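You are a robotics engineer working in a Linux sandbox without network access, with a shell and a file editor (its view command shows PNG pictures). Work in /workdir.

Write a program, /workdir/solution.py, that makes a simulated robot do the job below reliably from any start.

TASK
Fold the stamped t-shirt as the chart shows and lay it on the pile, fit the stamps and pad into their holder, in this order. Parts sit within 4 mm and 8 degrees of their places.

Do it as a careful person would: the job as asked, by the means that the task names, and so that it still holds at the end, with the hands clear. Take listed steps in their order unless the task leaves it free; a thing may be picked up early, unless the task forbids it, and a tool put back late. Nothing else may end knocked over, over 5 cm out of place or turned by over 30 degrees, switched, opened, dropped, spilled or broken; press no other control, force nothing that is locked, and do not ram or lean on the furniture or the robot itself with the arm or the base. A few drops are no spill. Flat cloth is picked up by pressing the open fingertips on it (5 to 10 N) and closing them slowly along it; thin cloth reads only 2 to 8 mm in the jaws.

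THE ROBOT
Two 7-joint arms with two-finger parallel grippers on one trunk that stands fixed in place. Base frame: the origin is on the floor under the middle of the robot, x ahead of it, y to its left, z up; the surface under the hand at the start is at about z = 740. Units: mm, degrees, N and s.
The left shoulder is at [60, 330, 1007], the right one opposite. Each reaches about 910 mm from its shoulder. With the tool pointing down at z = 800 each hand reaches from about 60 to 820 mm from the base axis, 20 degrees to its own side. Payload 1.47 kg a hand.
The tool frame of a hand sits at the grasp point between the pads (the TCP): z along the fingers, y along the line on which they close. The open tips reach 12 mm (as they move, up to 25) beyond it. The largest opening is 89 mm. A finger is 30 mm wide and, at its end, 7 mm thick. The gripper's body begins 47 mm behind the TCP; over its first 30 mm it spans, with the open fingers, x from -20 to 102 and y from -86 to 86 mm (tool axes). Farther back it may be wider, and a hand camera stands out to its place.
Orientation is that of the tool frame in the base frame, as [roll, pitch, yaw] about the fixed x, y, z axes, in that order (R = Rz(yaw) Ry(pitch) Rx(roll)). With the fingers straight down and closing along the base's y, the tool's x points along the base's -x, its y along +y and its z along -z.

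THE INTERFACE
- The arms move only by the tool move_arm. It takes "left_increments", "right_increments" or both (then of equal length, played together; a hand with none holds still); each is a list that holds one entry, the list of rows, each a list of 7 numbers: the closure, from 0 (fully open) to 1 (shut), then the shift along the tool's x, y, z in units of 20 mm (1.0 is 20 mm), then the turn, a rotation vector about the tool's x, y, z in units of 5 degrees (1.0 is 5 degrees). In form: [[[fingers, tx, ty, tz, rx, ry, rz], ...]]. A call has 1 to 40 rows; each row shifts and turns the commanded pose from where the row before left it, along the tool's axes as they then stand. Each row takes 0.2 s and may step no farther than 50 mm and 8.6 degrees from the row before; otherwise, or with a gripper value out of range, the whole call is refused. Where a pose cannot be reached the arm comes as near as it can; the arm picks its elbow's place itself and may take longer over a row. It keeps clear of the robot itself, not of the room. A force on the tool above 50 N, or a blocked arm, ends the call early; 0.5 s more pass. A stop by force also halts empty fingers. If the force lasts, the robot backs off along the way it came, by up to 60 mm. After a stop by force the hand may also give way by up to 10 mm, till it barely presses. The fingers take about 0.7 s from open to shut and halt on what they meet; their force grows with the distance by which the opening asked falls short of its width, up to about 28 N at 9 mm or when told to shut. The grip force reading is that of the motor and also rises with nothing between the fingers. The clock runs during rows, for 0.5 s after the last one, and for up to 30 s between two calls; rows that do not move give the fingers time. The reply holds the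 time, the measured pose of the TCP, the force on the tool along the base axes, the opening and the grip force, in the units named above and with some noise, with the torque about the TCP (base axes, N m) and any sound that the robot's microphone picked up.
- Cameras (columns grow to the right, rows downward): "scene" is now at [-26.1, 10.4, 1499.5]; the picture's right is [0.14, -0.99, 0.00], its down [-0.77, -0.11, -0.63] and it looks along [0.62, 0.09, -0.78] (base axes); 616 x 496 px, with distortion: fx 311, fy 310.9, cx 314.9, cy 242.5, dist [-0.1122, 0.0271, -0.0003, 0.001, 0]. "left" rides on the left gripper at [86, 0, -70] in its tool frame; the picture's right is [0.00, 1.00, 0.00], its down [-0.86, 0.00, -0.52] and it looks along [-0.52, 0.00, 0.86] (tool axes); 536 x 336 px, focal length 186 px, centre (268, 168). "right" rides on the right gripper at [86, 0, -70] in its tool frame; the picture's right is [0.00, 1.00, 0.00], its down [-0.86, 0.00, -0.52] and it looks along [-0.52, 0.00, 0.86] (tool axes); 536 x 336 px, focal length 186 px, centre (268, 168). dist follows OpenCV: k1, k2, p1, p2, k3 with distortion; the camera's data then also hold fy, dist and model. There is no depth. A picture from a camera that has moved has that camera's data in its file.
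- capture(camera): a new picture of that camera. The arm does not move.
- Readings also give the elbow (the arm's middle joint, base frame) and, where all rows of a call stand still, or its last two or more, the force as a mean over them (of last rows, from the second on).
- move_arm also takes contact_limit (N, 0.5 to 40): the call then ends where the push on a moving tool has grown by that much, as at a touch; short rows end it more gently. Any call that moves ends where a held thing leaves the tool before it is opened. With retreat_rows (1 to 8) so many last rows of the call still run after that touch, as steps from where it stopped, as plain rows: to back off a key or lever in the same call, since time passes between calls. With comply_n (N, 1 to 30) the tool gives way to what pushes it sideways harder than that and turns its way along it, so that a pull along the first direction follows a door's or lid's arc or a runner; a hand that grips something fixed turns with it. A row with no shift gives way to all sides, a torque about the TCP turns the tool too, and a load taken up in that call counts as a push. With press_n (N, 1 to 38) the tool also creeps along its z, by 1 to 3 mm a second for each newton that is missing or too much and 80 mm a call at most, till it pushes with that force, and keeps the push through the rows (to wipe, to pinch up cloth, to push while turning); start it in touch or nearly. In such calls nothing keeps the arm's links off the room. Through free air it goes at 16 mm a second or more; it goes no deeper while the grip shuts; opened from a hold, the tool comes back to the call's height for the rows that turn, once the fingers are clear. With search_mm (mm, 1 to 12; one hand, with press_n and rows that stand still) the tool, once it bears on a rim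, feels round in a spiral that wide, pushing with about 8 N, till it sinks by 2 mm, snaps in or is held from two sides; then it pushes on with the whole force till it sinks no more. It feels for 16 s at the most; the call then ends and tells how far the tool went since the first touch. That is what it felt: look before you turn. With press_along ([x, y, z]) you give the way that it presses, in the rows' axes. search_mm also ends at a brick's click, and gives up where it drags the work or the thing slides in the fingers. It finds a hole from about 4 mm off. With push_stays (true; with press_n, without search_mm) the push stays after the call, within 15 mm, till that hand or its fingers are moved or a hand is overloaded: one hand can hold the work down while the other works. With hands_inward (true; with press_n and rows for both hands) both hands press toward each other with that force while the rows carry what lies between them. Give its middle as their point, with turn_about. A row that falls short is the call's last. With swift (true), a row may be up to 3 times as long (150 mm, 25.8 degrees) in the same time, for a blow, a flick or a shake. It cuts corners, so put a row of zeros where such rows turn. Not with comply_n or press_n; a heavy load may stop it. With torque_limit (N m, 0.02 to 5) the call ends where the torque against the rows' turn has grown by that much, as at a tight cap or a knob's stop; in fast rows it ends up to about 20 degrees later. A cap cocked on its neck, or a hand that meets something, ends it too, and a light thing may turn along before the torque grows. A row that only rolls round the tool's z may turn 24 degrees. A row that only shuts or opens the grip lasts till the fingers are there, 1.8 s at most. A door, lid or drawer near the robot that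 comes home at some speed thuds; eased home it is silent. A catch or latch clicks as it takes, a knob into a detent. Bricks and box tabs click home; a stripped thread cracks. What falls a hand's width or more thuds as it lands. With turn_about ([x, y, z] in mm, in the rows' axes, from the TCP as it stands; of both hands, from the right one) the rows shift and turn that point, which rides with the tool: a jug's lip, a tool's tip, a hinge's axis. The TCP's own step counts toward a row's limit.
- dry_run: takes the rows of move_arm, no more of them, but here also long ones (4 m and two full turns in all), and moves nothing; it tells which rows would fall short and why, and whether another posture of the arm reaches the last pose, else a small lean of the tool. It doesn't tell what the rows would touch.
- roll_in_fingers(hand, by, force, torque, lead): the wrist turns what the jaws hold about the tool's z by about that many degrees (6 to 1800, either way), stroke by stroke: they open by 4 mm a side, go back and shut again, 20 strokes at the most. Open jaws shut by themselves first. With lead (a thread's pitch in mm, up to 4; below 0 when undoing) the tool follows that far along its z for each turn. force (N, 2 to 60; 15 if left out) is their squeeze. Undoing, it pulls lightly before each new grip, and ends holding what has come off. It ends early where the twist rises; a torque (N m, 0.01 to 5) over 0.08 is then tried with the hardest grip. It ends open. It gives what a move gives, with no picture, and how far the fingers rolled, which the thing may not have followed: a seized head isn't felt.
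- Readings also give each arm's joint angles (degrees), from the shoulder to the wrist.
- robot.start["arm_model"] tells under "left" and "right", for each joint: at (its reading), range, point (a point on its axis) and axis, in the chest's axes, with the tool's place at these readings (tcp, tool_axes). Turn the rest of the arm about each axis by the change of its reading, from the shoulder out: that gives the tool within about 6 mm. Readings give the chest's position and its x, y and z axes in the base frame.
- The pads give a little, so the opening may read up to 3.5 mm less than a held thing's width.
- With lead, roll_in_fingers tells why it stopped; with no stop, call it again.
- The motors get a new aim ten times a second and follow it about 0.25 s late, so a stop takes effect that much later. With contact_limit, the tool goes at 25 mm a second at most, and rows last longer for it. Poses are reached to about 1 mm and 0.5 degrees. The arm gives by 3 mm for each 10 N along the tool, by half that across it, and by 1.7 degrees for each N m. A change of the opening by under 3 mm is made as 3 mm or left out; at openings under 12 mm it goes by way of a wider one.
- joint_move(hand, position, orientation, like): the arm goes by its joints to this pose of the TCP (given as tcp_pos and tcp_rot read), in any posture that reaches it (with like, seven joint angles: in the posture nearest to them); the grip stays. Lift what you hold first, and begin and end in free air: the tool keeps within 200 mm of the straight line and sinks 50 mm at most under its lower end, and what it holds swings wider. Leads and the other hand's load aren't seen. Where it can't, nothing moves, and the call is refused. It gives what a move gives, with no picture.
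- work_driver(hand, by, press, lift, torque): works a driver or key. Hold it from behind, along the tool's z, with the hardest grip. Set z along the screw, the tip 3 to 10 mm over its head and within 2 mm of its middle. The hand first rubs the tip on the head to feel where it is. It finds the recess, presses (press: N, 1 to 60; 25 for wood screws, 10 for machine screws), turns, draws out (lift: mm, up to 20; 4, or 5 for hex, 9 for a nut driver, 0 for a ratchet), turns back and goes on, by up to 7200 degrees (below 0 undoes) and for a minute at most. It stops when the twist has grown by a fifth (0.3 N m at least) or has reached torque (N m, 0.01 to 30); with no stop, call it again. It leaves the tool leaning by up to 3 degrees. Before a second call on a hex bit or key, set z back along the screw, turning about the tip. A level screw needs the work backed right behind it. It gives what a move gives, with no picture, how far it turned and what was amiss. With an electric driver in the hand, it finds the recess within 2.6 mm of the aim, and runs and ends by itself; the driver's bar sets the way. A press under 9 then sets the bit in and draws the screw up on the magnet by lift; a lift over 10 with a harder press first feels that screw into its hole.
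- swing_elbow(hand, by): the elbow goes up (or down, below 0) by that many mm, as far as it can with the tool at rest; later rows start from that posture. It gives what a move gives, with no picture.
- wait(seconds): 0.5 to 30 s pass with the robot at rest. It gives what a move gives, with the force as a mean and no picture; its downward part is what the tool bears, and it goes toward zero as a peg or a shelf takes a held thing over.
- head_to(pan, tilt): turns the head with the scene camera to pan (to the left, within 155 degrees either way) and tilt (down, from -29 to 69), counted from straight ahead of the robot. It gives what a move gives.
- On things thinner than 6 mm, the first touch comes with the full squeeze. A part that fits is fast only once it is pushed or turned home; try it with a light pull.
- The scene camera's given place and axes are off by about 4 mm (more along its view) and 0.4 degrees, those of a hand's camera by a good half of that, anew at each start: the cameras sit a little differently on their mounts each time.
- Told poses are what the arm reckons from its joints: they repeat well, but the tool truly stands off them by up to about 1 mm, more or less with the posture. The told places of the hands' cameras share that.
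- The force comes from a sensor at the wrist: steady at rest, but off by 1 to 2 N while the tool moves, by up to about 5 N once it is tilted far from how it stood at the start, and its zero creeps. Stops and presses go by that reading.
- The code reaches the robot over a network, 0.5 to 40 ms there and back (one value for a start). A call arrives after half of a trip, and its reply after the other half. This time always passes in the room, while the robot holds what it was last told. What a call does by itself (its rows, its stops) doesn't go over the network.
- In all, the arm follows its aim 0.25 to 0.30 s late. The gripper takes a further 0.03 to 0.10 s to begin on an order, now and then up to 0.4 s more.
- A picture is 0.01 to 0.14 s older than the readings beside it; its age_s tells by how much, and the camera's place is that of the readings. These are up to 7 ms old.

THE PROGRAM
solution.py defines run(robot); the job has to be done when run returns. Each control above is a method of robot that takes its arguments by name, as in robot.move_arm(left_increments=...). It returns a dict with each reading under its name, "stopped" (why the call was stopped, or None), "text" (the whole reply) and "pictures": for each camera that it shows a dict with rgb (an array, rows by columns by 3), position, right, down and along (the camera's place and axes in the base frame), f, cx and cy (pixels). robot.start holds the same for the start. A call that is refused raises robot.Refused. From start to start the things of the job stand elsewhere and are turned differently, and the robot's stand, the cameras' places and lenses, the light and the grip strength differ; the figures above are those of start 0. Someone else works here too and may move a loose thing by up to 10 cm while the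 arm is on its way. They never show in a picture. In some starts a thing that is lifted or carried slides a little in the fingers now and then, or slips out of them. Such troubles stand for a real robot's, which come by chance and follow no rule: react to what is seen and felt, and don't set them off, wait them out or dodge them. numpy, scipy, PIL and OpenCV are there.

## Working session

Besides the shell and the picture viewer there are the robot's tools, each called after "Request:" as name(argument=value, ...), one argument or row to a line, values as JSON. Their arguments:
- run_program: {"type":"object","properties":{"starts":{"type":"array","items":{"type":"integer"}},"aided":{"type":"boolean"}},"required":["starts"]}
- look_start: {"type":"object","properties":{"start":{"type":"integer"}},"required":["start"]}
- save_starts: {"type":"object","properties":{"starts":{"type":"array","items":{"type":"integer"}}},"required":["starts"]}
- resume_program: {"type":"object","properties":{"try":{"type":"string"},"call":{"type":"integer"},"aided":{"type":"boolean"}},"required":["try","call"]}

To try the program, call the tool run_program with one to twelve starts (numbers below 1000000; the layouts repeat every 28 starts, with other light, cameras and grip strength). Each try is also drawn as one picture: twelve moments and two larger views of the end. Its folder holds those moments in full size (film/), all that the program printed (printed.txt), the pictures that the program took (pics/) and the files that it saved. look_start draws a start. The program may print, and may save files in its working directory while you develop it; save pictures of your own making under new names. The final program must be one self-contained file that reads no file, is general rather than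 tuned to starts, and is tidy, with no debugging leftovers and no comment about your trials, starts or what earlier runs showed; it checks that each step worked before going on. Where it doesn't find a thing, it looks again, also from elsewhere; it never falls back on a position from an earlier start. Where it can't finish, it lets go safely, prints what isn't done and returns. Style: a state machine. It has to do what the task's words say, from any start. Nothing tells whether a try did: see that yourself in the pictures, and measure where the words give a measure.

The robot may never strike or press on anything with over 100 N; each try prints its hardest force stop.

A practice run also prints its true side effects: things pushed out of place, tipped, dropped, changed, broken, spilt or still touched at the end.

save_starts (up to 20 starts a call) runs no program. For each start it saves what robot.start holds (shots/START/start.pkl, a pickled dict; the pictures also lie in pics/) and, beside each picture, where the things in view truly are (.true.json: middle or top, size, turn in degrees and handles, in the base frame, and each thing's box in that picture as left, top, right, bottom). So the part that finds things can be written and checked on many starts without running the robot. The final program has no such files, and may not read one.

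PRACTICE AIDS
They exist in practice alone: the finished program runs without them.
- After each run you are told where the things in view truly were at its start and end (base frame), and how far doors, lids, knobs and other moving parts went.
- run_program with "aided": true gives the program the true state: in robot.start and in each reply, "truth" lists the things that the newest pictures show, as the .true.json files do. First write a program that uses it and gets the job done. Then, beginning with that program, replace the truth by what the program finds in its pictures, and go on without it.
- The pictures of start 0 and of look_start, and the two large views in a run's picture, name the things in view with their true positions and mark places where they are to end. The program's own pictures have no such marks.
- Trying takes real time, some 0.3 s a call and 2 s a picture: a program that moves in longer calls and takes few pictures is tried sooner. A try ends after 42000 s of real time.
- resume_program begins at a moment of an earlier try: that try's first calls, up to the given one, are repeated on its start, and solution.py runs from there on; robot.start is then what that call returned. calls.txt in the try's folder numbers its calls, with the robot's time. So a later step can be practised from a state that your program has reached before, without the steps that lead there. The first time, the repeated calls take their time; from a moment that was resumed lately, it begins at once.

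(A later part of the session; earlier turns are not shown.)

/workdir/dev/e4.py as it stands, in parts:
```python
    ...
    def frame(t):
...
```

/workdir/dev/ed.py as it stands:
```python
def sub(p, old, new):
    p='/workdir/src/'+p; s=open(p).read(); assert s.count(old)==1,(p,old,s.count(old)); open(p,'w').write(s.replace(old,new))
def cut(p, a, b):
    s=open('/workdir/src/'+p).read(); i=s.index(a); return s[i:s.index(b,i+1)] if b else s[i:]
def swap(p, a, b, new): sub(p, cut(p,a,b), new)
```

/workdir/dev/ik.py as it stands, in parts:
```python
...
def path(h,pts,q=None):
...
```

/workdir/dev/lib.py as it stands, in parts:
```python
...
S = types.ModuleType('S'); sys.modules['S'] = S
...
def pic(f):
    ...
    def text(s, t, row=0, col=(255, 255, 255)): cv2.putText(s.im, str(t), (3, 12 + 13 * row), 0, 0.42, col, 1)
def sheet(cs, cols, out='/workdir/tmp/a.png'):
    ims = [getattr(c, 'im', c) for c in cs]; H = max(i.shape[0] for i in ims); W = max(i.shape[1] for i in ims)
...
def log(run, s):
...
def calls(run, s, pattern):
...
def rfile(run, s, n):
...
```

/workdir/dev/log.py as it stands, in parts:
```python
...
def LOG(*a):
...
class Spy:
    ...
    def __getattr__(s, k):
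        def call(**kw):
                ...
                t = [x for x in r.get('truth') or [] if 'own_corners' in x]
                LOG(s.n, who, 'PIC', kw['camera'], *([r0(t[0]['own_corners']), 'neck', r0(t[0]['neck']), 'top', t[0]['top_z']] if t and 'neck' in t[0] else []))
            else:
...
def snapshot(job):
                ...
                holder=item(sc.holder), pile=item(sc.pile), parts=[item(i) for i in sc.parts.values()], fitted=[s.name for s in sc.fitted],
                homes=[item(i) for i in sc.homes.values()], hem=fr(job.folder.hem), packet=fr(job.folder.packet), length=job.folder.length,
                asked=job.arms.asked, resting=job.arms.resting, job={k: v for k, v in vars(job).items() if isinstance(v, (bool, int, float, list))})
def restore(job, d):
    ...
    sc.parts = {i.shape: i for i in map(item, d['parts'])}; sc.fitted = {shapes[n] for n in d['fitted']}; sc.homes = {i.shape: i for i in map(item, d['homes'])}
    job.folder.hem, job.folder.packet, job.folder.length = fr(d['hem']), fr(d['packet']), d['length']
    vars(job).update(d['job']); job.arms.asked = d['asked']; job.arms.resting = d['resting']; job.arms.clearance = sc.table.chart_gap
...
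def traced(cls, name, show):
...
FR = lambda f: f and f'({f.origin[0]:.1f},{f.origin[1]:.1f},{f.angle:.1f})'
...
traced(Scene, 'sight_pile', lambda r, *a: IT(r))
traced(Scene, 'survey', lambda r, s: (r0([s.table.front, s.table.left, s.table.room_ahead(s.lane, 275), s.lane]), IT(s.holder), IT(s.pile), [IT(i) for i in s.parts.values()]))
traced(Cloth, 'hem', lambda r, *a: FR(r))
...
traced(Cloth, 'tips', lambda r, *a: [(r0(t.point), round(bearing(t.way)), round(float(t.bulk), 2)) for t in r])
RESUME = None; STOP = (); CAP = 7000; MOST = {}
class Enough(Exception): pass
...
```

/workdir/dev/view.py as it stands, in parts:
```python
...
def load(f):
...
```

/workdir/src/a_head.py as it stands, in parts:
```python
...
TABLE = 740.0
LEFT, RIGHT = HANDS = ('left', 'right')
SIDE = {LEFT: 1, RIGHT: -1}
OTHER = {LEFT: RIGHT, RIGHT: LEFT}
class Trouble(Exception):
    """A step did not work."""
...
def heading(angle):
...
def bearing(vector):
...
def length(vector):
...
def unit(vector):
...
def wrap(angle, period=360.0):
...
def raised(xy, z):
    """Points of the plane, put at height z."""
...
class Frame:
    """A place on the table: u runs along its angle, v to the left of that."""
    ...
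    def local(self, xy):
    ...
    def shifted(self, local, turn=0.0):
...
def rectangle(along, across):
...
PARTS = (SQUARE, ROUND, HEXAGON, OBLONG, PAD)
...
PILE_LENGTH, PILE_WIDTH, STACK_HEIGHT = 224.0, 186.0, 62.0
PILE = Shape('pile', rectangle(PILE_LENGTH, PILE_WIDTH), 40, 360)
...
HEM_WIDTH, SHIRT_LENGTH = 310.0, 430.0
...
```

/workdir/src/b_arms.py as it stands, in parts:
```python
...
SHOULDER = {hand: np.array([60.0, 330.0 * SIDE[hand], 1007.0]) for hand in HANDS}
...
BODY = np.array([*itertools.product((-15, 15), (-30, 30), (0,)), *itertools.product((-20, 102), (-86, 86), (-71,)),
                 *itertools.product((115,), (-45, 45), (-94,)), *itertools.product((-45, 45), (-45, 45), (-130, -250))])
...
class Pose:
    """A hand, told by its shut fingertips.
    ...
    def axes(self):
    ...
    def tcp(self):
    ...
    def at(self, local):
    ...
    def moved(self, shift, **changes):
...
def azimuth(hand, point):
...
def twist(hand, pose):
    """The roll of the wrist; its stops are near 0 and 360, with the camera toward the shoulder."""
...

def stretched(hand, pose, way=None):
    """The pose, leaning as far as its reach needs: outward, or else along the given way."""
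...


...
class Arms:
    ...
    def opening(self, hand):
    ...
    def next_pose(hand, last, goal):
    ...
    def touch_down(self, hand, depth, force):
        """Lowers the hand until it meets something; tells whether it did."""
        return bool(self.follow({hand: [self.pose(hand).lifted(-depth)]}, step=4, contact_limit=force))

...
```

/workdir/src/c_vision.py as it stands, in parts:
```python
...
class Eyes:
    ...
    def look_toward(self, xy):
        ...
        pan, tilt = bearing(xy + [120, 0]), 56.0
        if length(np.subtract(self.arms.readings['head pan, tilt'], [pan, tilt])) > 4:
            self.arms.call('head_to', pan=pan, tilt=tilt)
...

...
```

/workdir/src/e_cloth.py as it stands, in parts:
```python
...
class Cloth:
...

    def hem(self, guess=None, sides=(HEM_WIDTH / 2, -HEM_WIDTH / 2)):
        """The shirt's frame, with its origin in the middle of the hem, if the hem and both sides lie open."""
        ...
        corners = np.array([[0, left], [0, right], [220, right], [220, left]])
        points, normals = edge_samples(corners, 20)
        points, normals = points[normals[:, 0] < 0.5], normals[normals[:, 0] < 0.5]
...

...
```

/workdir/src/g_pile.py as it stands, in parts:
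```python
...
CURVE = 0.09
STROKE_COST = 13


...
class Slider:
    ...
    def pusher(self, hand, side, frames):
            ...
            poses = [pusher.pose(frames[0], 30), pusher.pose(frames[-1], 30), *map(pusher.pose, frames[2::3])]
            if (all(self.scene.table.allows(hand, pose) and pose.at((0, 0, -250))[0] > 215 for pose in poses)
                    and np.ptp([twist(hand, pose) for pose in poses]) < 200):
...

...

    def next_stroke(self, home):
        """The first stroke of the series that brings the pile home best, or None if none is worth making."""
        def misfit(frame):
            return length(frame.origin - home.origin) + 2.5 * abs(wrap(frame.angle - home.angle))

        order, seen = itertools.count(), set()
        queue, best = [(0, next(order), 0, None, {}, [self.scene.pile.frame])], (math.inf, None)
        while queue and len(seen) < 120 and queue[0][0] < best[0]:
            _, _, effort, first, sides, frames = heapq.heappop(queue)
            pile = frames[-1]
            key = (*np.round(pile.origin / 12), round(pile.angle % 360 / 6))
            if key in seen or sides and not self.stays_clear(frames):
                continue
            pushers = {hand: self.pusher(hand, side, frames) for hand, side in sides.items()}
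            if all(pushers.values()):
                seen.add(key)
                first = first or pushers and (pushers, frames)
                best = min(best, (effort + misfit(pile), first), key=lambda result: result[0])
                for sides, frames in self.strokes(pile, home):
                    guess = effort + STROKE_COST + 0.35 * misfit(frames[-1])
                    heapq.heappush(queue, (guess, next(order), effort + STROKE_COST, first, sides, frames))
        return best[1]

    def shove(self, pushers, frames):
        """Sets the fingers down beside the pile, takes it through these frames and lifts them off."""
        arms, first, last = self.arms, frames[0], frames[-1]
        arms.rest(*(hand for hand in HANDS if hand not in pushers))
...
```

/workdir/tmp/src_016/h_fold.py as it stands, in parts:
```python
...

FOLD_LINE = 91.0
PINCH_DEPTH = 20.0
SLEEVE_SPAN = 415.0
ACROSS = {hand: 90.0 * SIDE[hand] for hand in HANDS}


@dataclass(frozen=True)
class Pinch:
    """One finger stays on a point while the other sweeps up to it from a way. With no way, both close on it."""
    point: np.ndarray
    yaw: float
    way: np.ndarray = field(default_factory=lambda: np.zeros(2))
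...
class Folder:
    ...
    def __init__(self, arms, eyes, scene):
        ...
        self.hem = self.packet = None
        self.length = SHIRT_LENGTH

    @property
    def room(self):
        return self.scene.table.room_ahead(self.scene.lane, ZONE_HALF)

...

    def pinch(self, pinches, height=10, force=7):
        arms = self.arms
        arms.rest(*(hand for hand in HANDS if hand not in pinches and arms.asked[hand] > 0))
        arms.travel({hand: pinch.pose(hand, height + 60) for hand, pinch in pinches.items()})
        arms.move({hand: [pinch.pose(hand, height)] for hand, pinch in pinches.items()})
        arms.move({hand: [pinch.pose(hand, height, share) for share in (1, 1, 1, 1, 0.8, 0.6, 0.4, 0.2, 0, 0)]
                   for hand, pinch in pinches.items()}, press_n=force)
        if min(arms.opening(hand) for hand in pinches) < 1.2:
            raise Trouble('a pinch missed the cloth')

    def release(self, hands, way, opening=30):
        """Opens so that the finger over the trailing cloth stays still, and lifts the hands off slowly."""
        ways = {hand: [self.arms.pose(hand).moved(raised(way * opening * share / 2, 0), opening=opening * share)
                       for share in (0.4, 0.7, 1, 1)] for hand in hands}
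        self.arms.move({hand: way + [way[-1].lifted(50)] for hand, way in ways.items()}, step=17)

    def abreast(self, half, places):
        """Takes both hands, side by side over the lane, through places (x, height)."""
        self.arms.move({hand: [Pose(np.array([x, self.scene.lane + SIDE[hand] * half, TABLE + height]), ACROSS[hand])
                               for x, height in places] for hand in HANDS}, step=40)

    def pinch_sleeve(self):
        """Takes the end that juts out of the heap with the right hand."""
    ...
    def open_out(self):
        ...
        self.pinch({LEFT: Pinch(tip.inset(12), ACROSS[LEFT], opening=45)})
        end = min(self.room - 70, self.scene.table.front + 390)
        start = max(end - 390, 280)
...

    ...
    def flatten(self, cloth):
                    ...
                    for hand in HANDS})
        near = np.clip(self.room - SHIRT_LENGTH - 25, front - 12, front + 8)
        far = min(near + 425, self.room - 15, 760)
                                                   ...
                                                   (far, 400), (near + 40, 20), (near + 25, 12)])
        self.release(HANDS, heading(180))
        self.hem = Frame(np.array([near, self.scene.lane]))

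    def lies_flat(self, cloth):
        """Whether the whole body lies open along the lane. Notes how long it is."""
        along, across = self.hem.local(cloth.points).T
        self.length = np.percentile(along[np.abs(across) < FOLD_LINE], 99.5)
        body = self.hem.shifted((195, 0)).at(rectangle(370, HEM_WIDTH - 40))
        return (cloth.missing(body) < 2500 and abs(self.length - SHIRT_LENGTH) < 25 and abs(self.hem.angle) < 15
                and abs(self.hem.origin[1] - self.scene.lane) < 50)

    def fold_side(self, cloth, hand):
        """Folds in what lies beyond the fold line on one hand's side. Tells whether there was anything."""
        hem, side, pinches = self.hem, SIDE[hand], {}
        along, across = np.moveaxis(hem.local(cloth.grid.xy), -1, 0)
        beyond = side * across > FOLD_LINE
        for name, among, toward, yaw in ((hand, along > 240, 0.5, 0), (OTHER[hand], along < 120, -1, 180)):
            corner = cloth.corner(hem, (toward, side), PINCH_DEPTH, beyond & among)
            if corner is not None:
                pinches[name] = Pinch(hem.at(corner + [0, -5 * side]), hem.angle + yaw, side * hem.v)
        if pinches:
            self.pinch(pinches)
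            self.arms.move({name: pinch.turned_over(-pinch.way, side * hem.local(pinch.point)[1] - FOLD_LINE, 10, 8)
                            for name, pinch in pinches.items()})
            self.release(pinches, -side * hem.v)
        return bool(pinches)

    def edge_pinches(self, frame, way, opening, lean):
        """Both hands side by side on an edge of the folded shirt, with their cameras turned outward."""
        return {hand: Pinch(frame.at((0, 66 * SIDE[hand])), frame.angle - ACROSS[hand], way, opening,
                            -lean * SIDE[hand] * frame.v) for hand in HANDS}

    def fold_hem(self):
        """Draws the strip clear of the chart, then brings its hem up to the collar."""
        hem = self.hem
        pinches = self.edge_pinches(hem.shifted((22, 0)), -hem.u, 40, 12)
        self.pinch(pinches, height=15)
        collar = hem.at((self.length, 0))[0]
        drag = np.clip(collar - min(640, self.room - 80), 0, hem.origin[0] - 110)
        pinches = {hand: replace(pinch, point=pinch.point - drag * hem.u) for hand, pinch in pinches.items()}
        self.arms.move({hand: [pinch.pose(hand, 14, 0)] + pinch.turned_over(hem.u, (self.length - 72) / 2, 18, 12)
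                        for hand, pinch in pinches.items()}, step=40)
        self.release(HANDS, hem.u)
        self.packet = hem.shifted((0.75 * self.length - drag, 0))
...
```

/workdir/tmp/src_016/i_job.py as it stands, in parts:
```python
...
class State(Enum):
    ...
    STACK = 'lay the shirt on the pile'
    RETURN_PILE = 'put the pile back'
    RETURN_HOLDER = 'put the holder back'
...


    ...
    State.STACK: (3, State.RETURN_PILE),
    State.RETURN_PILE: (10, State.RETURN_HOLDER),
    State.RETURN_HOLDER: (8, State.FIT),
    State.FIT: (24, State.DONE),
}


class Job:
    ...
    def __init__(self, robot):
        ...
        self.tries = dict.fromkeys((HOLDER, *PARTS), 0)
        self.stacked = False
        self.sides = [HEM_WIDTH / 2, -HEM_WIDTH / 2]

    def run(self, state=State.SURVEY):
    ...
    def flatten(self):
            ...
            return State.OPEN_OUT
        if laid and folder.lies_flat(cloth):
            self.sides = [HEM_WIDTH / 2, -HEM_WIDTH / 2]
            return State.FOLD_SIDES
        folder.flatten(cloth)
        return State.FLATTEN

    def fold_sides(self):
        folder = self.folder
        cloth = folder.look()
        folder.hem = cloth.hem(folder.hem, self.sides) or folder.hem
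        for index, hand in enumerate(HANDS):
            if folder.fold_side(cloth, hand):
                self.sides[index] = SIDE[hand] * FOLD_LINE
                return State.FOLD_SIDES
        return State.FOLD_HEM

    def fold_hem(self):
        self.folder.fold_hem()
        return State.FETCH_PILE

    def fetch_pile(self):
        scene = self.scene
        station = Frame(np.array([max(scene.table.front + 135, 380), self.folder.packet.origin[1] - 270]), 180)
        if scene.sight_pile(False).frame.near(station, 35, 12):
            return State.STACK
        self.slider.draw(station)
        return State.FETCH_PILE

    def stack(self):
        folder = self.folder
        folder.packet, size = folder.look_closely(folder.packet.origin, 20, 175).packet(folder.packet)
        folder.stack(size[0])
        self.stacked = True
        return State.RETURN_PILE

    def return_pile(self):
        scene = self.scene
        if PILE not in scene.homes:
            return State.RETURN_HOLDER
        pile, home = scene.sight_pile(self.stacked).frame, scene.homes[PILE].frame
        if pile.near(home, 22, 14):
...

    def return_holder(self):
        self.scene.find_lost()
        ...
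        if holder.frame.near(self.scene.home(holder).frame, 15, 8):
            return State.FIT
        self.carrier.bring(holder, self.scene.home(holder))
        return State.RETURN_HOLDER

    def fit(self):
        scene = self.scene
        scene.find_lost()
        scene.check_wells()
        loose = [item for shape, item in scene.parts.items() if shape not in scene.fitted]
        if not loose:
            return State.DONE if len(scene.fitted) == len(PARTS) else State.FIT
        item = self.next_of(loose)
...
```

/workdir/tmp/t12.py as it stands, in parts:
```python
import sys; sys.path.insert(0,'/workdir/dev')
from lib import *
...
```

```bash
cd /workdir && cat > tmp/e.py <<'E'
import sys; sys.path.insert(0,'/workdir/dev')
from ed import *
swap('g_pile.py', "    def next_stroke(", "    def shove(", '''    def next_stroke(self, home):
        """The first stroke of the shortest series that brings the pile home, or None if none is worth making."""
        def misfit(frame):
            """How badly the pile is placed, and about how many strokes would mend that."""
            off, turn = length(frame.origin - home.origin), abs(wrap(frame.angle - home.angle))
            worth = (off + 2.5 * turn) / 14
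            return (100 + turn, 2.5 + turn / 45) if turn > 28 else (worth, min(worth, 1 + worth / 25))

        order, seen = itertools.count(), set()
        queue, best = [(0, next(order), 0, None, {}, [self.scene.pile.frame])], (math.inf, None)
        while queue and len(seen) < 120 and queue[0][0] < best[0]:
            _, _, count, first, sides, frames = heapq.heappop(queue)
            pile = frames[-1]
            key = (*np.round(pile.origin / 12), round(pile.angle % 360 / 6))
            if key in seen or sides and not self.stays_clear(frames):
                continue
            pushers = {hand: self.pusher(hand, side, frames) for hand, side in sides.items()}
            if all(pushers.values()):
                seen.add(key)
                first = first or pushers and (pushers, frames)
                best = min(best, (count + misfit(pile)[0], first), key=lambda result: result[0])
                for sides, frames in self.strokes(pile, home):
                    heapq.heappush(queue, (count + 1 + misfit(frames[-1])[1], next(order), count + 1, first, sides, frames))
        return best[1]

''')
sub('g_pile.py', "STROKE_COST = 13\n", "")
E
python3 tmp/e.py; python3 tmp/t12.py
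```

```text
0 lane 12 room 501 [ 462. -203.] draw-165 gap176 l270f+r90>462,-203,-108 l180f+r0>462,-203,-21 r180>583,-257,-21 r90>529,-400,-21 ERR 0 0 0.0
1 lane 0 room 514 [ 440. -215.] draw169 gap86 l270+r90>440,-215,132 l0f+r180>440,-215,42 l90f+r270>440,-215,1 r90>483,-475,17 ERR 0 0 0.0
2 lane -60 room 451 [ 466. -275.] draw181 gap134 l270f+r90>466,-275,-110 l180f+r0>466,-275,-18 r180>603,-315,-10 r90>596,-531,5 r180>622,-529,5 ERR 0 0 0.0
3 lane 0 room 491 [ 510. -215.] draw169 gap152 l270f+r90>510,-215,-110 l180f+r0>510,-215,-18 l90+r270>510,-215,17 r90>579,-650,17 ERR 0 0 0.0
4 lane -83 room 560 [ 440. -298.] draw-181 gap144 l270f+r90>440,-298,-108 l180f+r0>440,-298,-18 r180>541,-330,-13 r90>486,-964,-5 ERR 0 0 0.1
5 lane -60 room 469 [ 440. -275.] draw176 gap189 l270f+r90>440,-275,-110 l180f+r0>440,-275,-18 l90+r270>440,-275,10 r90>485,-508,10 r180>502,-505,10 ERR 0 0 0.0
7 lane -179 room 560 [ 458. -394.] draw-164 gap144 l270f+r90>458,-394,-108 l180fL+r0>458,-394,-42 r180>629,-523,-28 r90>486,-924,-22 r180>525,-940,-22 ERR 0 0 0.1
12 lane 0 room 379 [ 440. -215.] draw171 gap93 l270f+r90>440,-215,132 l0f+r180>440,-215,42 l90f+r270>440,-215,1 r90>478,-533,15 r0>449,-541,15 ERR 0 0 0.1
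14 lane -60 room 496 [ 440. -275.] draw177 gap103 l270f+r90>440,-275,-110 l180f+r0>440,-275,-18 l90+r270>440,-275,9 r90>484,-617,9 ERR 0 0 0.0
15 lane 0 room 419 [ 440. -215.] draw153 gap69 l270f+r90>440,-215,132 l0f+r180f>440,-215,53 r0>344,-331,44 r90>490,-527,33 r0f>476,-536,33 ERR 0 0 0.0
18 lane -60 room 470 [ 440. -275.] draw157 gap201 l270+r90>440,-275,132 l0f+r180>440,-275,42 l90f+r270>440,-275,9 r90>539,-553,29 r0>527,-560,29 ERR 0 0 0.1
20 lane 29 room 430 [ 440. -186.] draw159 gap75 l270f+r90>440,-186,132 l0f+r180f>440,-186,47 r0>344,-284,40 r90>411,-384,29 r0f>379,-401,27 ERR 0 0 0.0
21 lane 50 room 429 [ 440. -165.] draw-166 gap34 r90>440,15,-180 l270f+r90f>440,15,-108 l180f+r0f>440,15,-40 l90+r270f>440,15,0 r90>379,-519,-20 ERR 41 0 0.4
24 lane -79 room 513 [ 440. -294.] draw155 gap65 l270f+r90>440,-294,-110 l180f+r0>440,-294,-18 r90>373,-461,-22 l90L+r270>373,-461,11 r90>490,-842,31 ERR 3 0 0.5
26 lane 0 room 453 [ 440. -215.] draw176 gap124 l270f+r90>440,-215,-110 l180f+r0f>440,-215,-18 l90+r270>440,-215,10 r90>458,-600,10 ERR 13 0 0.0
27 lane -60 room 472 [ 458. -275.] draw174 gap16 l270f+r90>458,-275,-110 l180f+r0>458,-275,-44 l180+r0>458,-275,-18 l90+r270>458,-275,-8 r90>504,-857,12 r180>698,-816,12 ERR 0 0 0.1
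```

```bash
cd /workdir && cat > tmp/e.py <<'E'
import sys; sys.path.insert(0,'/workdir/dev')
from ed import *
sub('g_pile.py', "and pose.at((0, 0, -250))[0] > 215 for pose in poses)", "and not cramped(pose) for pose in poses)")
sub('b_arms.py', "def stretched(", '''def cramped(pose):
    """Whether the wrist would come too near the robot's trunk or shoulders."""
    wrist = pose.at((0, 0, -250))[:2]
    return wrist[0] < 235 - 0.2 * abs(wrist[1]) or min(length(wrist - SHOULDER[hand][:2]) for hand in HANDS) < 150


def stretched(''')
# ---- folding
sub('h_fold.py', "FOLD_LINE = 91.0\n", "")
sub('h_fold.py', "ACROSS = {hand: 90.0 * SIDE[hand] for hand in HANDS}\n", '''ACROSS = {hand: 90.0 * SIDE[hand] for hand in HANDS}
EDGE_HOLD, EDGE_LEAN = 62.0, 9.0


def fold_line(along):
    """How far from the middle the sides are folded. The hem is made narrower, to lie hidden in the folded shirt."""
    return 78 + 0.034 * along
''')
sub('h_fold.py', "self.scene.table.room_ahead(self.scene.lane, ZONE_HALF)", "self.scene.table.room_for_shirt(self.scene.lane)")
swap('h_fold.py', "    def pinch(self", "    def abreast(", '''    def pinch(self, pinches, height=10, force=7):
        """Pinches the cloth. Gives the pinches at the points that the fingers truly hold."""
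        arms = self.arms
        nearest = min(pinch.point[0] for pinch in pinches.values())
        arms.rest(*(hand for hand in HANDS if hand not in pinches and arms.asked[hand] > 0))
        arms.travel({hand: pinch.pose(hand, height + 60 + 0.2 * (pinch.point[0] - nearest))
                     for hand, pinch in pinches.items()})
        arms.move({hand: [pinch.pose(hand, height)] for hand, pinch in pinches.items()})
        arms.move({hand: [pinch.pose(hand, height, share) for share in (1, 1, 1, 1, 0.8, 0.6, 0.4, 0.2, 0, 0)]
                   for hand, pinch in pinches.items()}, press_n=force)
        if min(arms.opening(hand) for hand in pinches) < 1.2:
            raise Trouble('a pinch missed the cloth')
        return {hand: replace(pinch, point=arms.pose(hand).point[:2]) for hand, pinch in pinches.items()}

    def release(self, hands, way, opening=30):
        """Opens so that the finger over the trailing cloth stays still, and draws the hands off slowly."""
        ways = {hand: [self.arms.pose(hand).moved(raised(way * opening * share / 2, 0), opening=opening * share)
                       for share in (0.4, 0.7, 1, 1)] for hand in hands}
        self.arms.move({hand: way + [replace(way[-1], point=way[-1].at((0, 0, -50)))] for hand, way in ways.items()},
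                       step=17)

''')
sub('h_fold.py', "end = min(self.room - 70, self.scene.table.front + 390)", "end = min(self.room - 100, self.scene.table.front + 390)")
swap('h_fold.py', "        near = np.clip(self.room", "        self.release(HANDS, heading(180))", """        far = min(self.room - 15, 795, front + 433)
        near = max(far - 425, front - 15)
        self.abreast(HEM_WIDTH / 2 - PINCH_DEPTH, [(front + 170, 160), (min(front + 330, far), 450), (min(far, 730), 450),
                                                   (far, 428), (far, 400), (near + 40, 20), (near + 25, 12)])
""")
swap('h_fold.py', "    def lies_flat(", None, '''    def lies_flat(self, cloth):
        """Whether the whole body lies open along the lane."""
        body = self.hem.shifted((195, 0)).at(rectangle(370, HEM_WIDTH - 40))
        return (cloth.missing(body) < 2500 and abs(cloth.ends(self.hem, 65)[1] - SHIRT_LENGTH) < 25
                and abs(self.hem.angle) < 15 and abs(self.hem.origin[1] - self.scene.lane) < 50)

    def fold_side(self, cloth, hand):
        """Folds in what lies beyond the fold line on one hand's side. Tells whether there was anything."""
        hem, side, pinches = self.hem, SIDE[hand], {}
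        along, across = np.moveaxis(hem.local(cloth.grid.xy), -1, 0)
        beyond = (side * across > fold_line(along) + 4) & (cloth.grid.xy[..., 0] > self.scene.table.front + 8)
        for name, among, toward, yaw in ((hand, along > 240, 0.5, 0), (OTHER[hand], along < 120, -1, 180)):
            corner = cloth.corner(hem, (toward, side), PINCH_DEPTH, beyond & among)
            if corner is not None:
                pinches[name] = Pinch(hem.at(corner + [0, -5 * side]), hem.angle + yaw, side * hem.v)
        if pinches:
            ways = {}
            for name, pinch in self.pinch(pinches).items():
                along, across = hem.local(pinch.point)
                ways[name] = pinch.turned_over(-pinch.way, side * across - fold_line(along), 10, 8)
            self.arms.move(ways)
            self.release(pinches, -side * hem.v)
        return bool(pinches)

    @staticmethod
    def edge_pinches(frame, opening):
        """Both hands side by side on the near edge of the folded shirt, with their cameras turned outward."""
        return {hand: Pinch(frame.at((22, EDGE_HOLD * SIDE[hand])), frame.angle - ACROSS[hand], -frame.u, opening,
                            -EDGE_LEAN * SIDE[hand] * frame.v) for hand in HANDS}

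    def fold_hem(self, cloth):
        """Brings the hem of the strip up to the collar."""
        strip = cloth.centred(self.hem, (25, 50, 350, 380))
        near, far = cloth.ends(strip, 55)
        near = max(near, self.scene.table.front - 12 - strip.origin[0])
        pinches = self.pinch(self.edge_pinches(strip.shifted((near, 0)), 40), height=15)
        self.arms.move({hand: pinch.turned_over(strip.u, (far - near - 66) / 2, 18, 12)
                        for hand, pinch in pinches.items()}, step=40)
        self.release(HANDS, strip.u)
        self.packet = strip.shifted((far - 108, 0))

    def stack(self, packet_length):
        """Lifts the folded shirt by its fold and lays it the other side up on the pile."""
        spine, pile = self.packet.shifted((-packet_length / 2, 0)), self.scene.pile.frame
        pinches = self.pinch(self.edge_pinches(spine, 46), height=22, force=8)
        asides = {hand: spine.local(pinch.point)[1] for hand, pinch in pinches.items()}

        def sweep(frame, places, step):
            self.arms.move({hand: [Pose(raised(frame.at((along, asides[hand])), TABLE + height),
                                        frame.angle - ACROSS[hand], -EDGE_LEAN * SIDE[hand] * frame.v)
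                                   for along, height in places] for hand in HANDS}, step=step)

        edge, hang = Frame(pile.at((packet_length / 2, 0)), pile.angle + 180), PILE.height + packet_length
        sweep(spine, [(20, 60), (30, hang + 12)], 30)
        sweep(edge, [(-45, hang + 20), (-45, hang - 25)], 30)
        sweep(edge, [(60, hang - 65), (150, PILE.height + 70), (packet_length - 10, PILE.height + 14)], 25)
        self.release(HANDS, edge.u, 36)


''')
# ---- job
swap('i_job.py', "        if laid and folder.lies_flat", "    def return_holder(", '''        if laid and folder.lies_flat(cloth):
            folder.hem = cloth.centred(laid, np.arange(50, 230, 25))
            self.unfolded = list(HANDS)
            return State.FOLD_SIDES
        folder.flatten(cloth)
        return State.FLATTEN

    def fold_sides(self):
        folder = self.folder
        cloth = folder.look()
        for hand in HANDS:
            if folder.fold_side(cloth, hand):
                return State.FOLD_SIDES
        return State.FOLD_HEM

    def fold_hem(self):
        self.folder.fold_hem(self.folder.look())
        return State.FETCH_PILE

    def fetch_pile(self):
        scene = self.scene
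        station = Frame(np.array([max(scene.table.front + 115, 440), self.folder.packet.origin[1] - 215]), 180)
        if scene.sight_pile().frame.near(station, 35, 12):
            return State.STACK
        self.slider.draw(station)
        return State.FETCH_PILE

    def stack(self):
        folder = self.folder
        folder.packet, size = folder.look_closely(folder.packet.origin, 20, 175).packet(folder.packet)
        folder.stack(size[0])
        return State.INSPECT

    def inspect(self):
        scene = self.scene
        view = scene.close_view(scene.pile.top, 340, hand=RIGHT)
        seen = find_pile(view, Grid.around(scene.pile.frame.origin, 200, 2.0), STACK_HEIGHT)
        if seen:
            scene.cover = (seen.frame.local(scene.pile.frame.origin), scene.pile.frame.angle - seen.frame.angle)
        return State.RETURN_PILE

    def return_pile(self):
        scene = self.scene
        if PILE not in scene.homes:
            return State.RETURN_HOLDER
        pile, home = scene.sight_pile().frame, scene.homes[PILE].frame
        if scene.cover and (stroke := self.slider.next_stroke(home)):
            self.slider.shove(*stroke)
        elif not scene.cover and not pile.near(home, 22, 14):
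            self.slider.draw(home)
        else:
            return State.RETURN_HOLDER
        return State.RETURN_PILE

''')
sub('i_job.py', "            self.unfolded = list(HANDS)\n", "")
sub('i_job.py', "        self.stacked = False\n        self.sides = [HEM_WIDTH / 2, -HEM_WIDTH / 2]\n", "")
sub('i_job.py', "    RETURN_PILE = ", "    INSPECT = 'check the shirt on the pile'\n    RETURN_PILE = ")
sub('i_job.py', "    DONE = ", "    FEEL = 'check that stamps and pad sit in their wells'\n    DONE = ")
sub('i_job.py', "    State.RETURN_PILE: (10,", "    State.INSPECT: (4, State.RETURN_PILE),\n    State.RETURN_PILE: (14,")
sub('i_job.py', "    State.FIT: (24, State.DONE),\n", "    State.FIT: (24, State.DONE),\n    State.FEEL: (4, State.DONE),\n")
sub('i_job.py', "return State.DONE if len(scene.fitted) == len(PARTS) else State.FIT", "return State.FEEL if len(scene.fitted) == len(PARTS) else State.FIT")
sub('i_job.py', "        return State.FIT\n\n\ndef run", """        return State.FIT

    def feel(self):
        scene = self.scene
        scene.fitted = {shape for shape in PARTS if self.carrier.feel_seat(scene.well(shape))}
        return State.DONE if len(scene.fitted) == len(PARTS) else State.FIT


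def run""")
swap('e_cloth.py', "    def hem(self", "        points, normals = edge_samples", '''    def hem(self, guess=None):
        """The shirt's frame, with its origin in the middle of the hem, if the hem and both sides lie open."""
        corners = rectangle(220, HEM_WIDTH) + [110, 0]
''')
sub('h_fold.py', "        self.length = SHIRT_LENGTH\n", "")
E
python3 tmp/e.py; python3 tmp/t12.py | grep -E "^(21|20|12|15) "; cat dev/fake.py | head -70
```

```text
12 lane 0 room 379 [ 440. -215.] draw171 gap93 l270f+r90>440,-215,132 l0f+r180>440,-215,42 l90f+r270>440,-215,1 r90>478,-533,15 r0>449,-541,15 ERR 0 0 0.1
15 lane 0 room 419 [ 440. -215.] draw153 gap69 l270f+r90>440,-215,132 l0f+r180f>440,-215,53 r0>344,-331,44 r90>490,-527,33 r0f>476,-536,33 ERR 0 0 0.0
20 lane 29 room 430 [ 440. -186.] draw159 gap75 l270f+r90>440,-186,132 l0f+r180f>440,-186,47 r0>326,-298,38 r90>388,-396,27 ERR 10 0 0.0
21 lane 50 room 429 [ 440. -165.] draw-166 gap34 r90>440,15,-180 l270f+r90f>440,15,-108 l180f+r0f>440,15,-20 l90+r270>440,15,0 r90>379,-519,-20 r180>417,-533,-20 ERR 0 0 0.4
"""Kinematic stand-in for the robot: checks row limits, reach (own IK) and that the code runs."""
import sys, pickle, json, numpy as np, runpy
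sys.path.insert(0,'/workdir/dev')
from scipy.spatial.transform import Rotation as Rot
import ik
class Refused(Exception): pass
class Fake:
    Refused=Refused
    def __init__(s,start,truths=None):
        s.start=pickle.load(open(f'/workdir/shots/{start}/start.pkl','rb'))
        s.start['truth']=json.load(open(f'/workdir/shots/{start}/pics/000_scene.true.json'))['things']
        s.st=dict(s.start); s.n=0; s.truths=truths
        s.q={h:np.array(s.start[h+'_joint angles']) for h in ('left','right')}
    def move_arm(s,**kw):
        s.n+=1; s.st=dict(s.st); nr=0
        for h in ('left','right'):
            if h+'_increments' not in kw: continue
            p=np.array(s.st[h+'_tcp_pos'],float); R=Rot.from_euler('xyz',s.st[h+'_tcp_rot'],degrees=True).as_matrix()
            rows=kw[h+'_increments'][0]; assert 1<=len(rows)<=40; nr=len(rows); worst=(0,0); k=3 if kw.get('swift') else 1
            for r in rows:
                assert 0<=r[0]<=1 and np.linalg.norm(r[1:4])*20<=50*k and np.linalg.norm(r[4:])*5<=(24 if abs(r[4])+abs(r[5])<1e-6 else 8.6*k),r
                p=p+R@np.array(r[1:4])*20; R=R@Rot.from_rotvec(np.array(r[4:])*5,degrees=True).as_matrix()
                s.q[h],a,b=ik.ik(h,p,R,s.q[h]); 
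                if a+b>worst[0]+worst[1]: worst=(a,b,p.round(),s.q[h].round())
            if worst[0]>3 or worst[1]>2: print('  call',s.n,h,'short',worst)
            s.st[h+'_tcp_pos']=p.tolist(); s.st[h+'_tcp_rot']=Rot.from_matrix(R).as_euler('xyz',degrees=True).tolist()
            s.st[h+'_opening']=max(4,88.7*(1-rows[-1][0])); s.st[h+'_joint angles']=s.q[h].tolist()
        s.st['t']=round(s.st['t']+0.2*nr+0.5,1)
        return s.st
    def capture(s,camera):
        s.n+=1
        return {'truth':s.truths(s),'pictures':{camera:s.start['pictures'][camera]}}
```

```bash
cd /workdir && cat > tmp/e.py <<'E'
import sys; sys.path.insert(0,'/workdir/dev')
from ed import *
swap('b_arms.py', "    @staticmethod\n    def next_pose(", "    @staticmethod\n    def rows(", '''    def next_pose(self, hand, last, goal):
        """The goal, leaning into reach and away from the chart, with a yaw that avoids the wrist's stops on the way."""
        facing, slack = azimuth(hand, goal.point), 15 if last.opening else 100
        rolls = [roll for roll in twist(hand, goal) + np.array([-360, 0, 360]) if -slack < roll < 360 + slack]
        roll = np.clip(min(rolls, key=lambda roll: abs(facing + roll - last.yaw)), 6, 354)
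        pose = stretched(hand, replace(goal, yaw=facing + roll,
                                       opening=last.opening if goal.opening is None else goal.opening))
        while self.clearance(pose.at(BODY[4:])) < 4 and pose.lean[0] < 34:
            pose = replace(pose, lean=pose.lean + [2, 0])
        return pose

''')
sub('i_job.py', """        cloth = folder.look()
        for hand in HANDS:
""", """        cloth = folder.look()
        if cloth.missing(folder.hem.shifted((205, 0)).at(rectangle(370, 120))) > 1500:
            return State.FLATTEN
        for hand in HANDS:
""")
s=open('/workdir/dev/log.py').read()
s=s.replace(", length=job.folder.length,",", cover=sc.cover,").replace("job.folder.hem, job.folder.packet, job.folder.length = fr(d['hem']), fr(d['packet']), d['length']","job.folder.hem, job.folder.packet, sc.cover = fr(d['hem']), fr(d['packet']), d.get('cover')")
s=s.replace("s.table.room_ahead(s.lane, 275)","s.table.room_for_shirt(s.lane) - s.table.front")
s=s.replace("RESUME = None;","""traced(Cloth, 'centred', lambda r, *a: FR(r))
traced(Slider, 'shove', lambda r, s, p, f: ([(x.hand, x.side, x.flip, x.lean) for x in p.values()], FR(f[0]), FR(f[-1])))
traced(Carrier, 'feel_seat', lambda r, s, i: (i.shape.name, bool(r), round(s.scene.parts[i.shape].foot, 1)))
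RESUME = None;""")
s=s.replace("'top', t[0]['top_z']]","'top', t[0]['top_z']]")
open('/workdir/dev/log.py','w').write(s)
E
python3 tmp/e.py
cat > dev/replay.py <<'E'
"""replay.py run start call [states]: runs single states on a kinematic stand-in that shows a past run's pictures."""
import sys; sys.path.insert(0,'/workdir/dev')
import lib; from lib import *
import ik, traceback
from scipy.spatial.transform import Rotation as Rot
os.chdir('/workdir/tmp')
exec(compile(open('/workdir/dev/log.py').read(),'log','exec'), S.__dict__)
class Refused(Exception): pass
class Fake:
    Refused=Refused
    def __init__(s,run,start,n):
        s.start=pickle.load(open(f'/workdir/shots/{int(start)%28}/start.pkl','rb')); s.st=dict(s.start); s.st['stopped']=None; s.st['text']=''
        s.run,s.s,s.n=run,start,n; s.held=4
        for h in S.HANDS: s.put(h,S.Pose(np.array([170,S.SIDE[h]*700.,880]),S.SIDE[h]*75+180))
    def put(s,h,p):
        s.st[h+'_tcp_pos']=p.tcp.tolist(); s.st[h+'_tcp_rot']=Rot.from_matrix(p.axes).as_euler('xyz',degrees=True).tolist()
        s.st[h+'_joint angles']=[0]*6+[S.SIDE[h]*(S.twist(h,p)-180)]; s.start.update(s.st)
    def move_arm(s,**kw):
        s.st=dict(s.st); s.st['stopped']='touch' if 'contact_limit' in kw and len(kw.get('left_increments',kw.get('right_increments'))[0])>2 else None
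        for h in S.HANDS:
            if h+'_increments' not in kw: continue
            p=np.array(s.st[h+'_tcp_pos'],float); R=Rot.from_euler('xyz',s.st[h+'_tcp_rot'],degrees=True).as_matrix()
            rows=kw[h+'_increments'][0]; assert 1<=len(rows)<=40; k=3 if kw.get('swift') else 1; out=[]
            for r in rows:
                assert 0<=r[0]<=1 and np.linalg.norm(r[1:4])*20<=50*k and np.linalg.norm(r[4:])*5<=(24 if abs(r[4])+abs(r[5])<1e-6 else 8.6*k),r
                p=p+R@np.array(r[1:4])*20; R=R@Rot.from_rotvec(np.array(r[4:])*5,degrees=True).as_matrix(); out.append((p+24*R[:,2]-[0,0,740]).round().astype(int).tolist()+[round(np.degrees(np.arccos(min(1,-R[2,2]))))])
            if VERB and not kw.get('swift'): S.LOG('     ',h[0],*out[::-1][::VERB][::-1])
            lean=S.unit(R[:2,2])*np.degrees(np.arccos(min(1,-R[2,2]))); yaw=-S.bearing((S.Pose(p,0,lean).axes.T@R)[:2,0]); s.put(h,S.Pose(p+24*R[:,2],yaw,lean))
            s.st[h+'_opening']=round(max(s.held,88.7*(1-rows[-1][0])),1)
        s.st['t']=round(s.st['t']+0.2*len(rows)+0.5,1); return s.st
    def head_to(s,pan,tilt): s.st['head pan, tilt']=[pan,tilt]; return s.st
    def wait(s,seconds): return s.st
    def capture(s,camera):
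        s.n=min(n for n in calls(s.run,s.s,' PIC '+camera) if n>s.n); return {'pictures':{camera:pic(rfile(s.run,s.s,s.n))},'text':''}
VERB=int(os.environ.get('V',0))
run,start=sys.argv[1:3]; open('log.txt','w')
for a in sys.argv[3:]:
    f=a.split(':'); n=int(f[0]); name,d=pickle.load(open(f'/workdir/runs/{run}_start{start}/state_{n}.pkl','rb'))
    fk=Fake(run,start,n); spy=S.Spy(fk); job=S.Job(spy); S.restore(job,d); job.arms.asked={h:88.7 for h in S.HANDS}
    if len(f)>1 and f[1]: name=f[1]
    if len(f)>2: fk.held=float(f[2])
    if len(f)>3: fk.n=int(f[3])
    t0=time.time()
    try: r=getattr(job,name.lower())()
    except Exception as e: r=traceback.format_exc()[-600:] if not isinstance(e,S.Trouble) else e
    S.LOG('==',name,'->',r,round(time.time()-t0,1))
print(re.sub(r' t\d+ R\d+| j\[[^]]*\]| F\[[^]]*\]','',open('log.txt').read()))
E
grep "^==" runs/014_start336/log.txt | awk '{printf "%s:%s ", $2, $4}'; echo; V=3 python3 dev/replay.py 014 336 122 129 130 145:FOLD_HEM | cut -c1-220
```

```text
SURVEY:0 CLEAR:24 CLEAR:37 CLEAR:50 CLEAR:63 CLEAR:76 CLEAR:91 CLEAR:104 OPEN_OUT:104 FLATTEN:121 FLATTEN:128 FOLD_SIDES:130 FOLD_SIDES:136 FOLD_SIDES:144 FOLD_HEM:146 FETCH_PILE:153 FETCH_PILE:159 STACK:161 RETURN_PILE:170 RETURN_PILE:177 RETURN_PILE:183 RETURN_PILE:189 RETURN_PILE:195 RETURN_PILE:201 RETURN_PILE:207 RETURN_HOLDER:213 RETURN_HOLDER:227 FIT:227 FIT:254 FIT:269 FIT:284 FIT:299 FIT:314 END:545.4 Traceback (most recent call last):
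  File "/workdir/dev/replay.py", line 38, in <module>
    f=a.split(':'); n=int(f[0]); name,d=pickle.load(open(f'/workdir/runs/{run}_start{start}/state_{n}.pkl','rb'))
                                                    ~~~~^^^^^^^^^^^^^^^^^^^^^^^^^^^^^^^^^^^^^^^^^^^^^^^^^^^^^^^^
FileNotFoundError: [Errno 2] No such file or directory: '/workdir/runs/014_start336/state_122.pkl'
```

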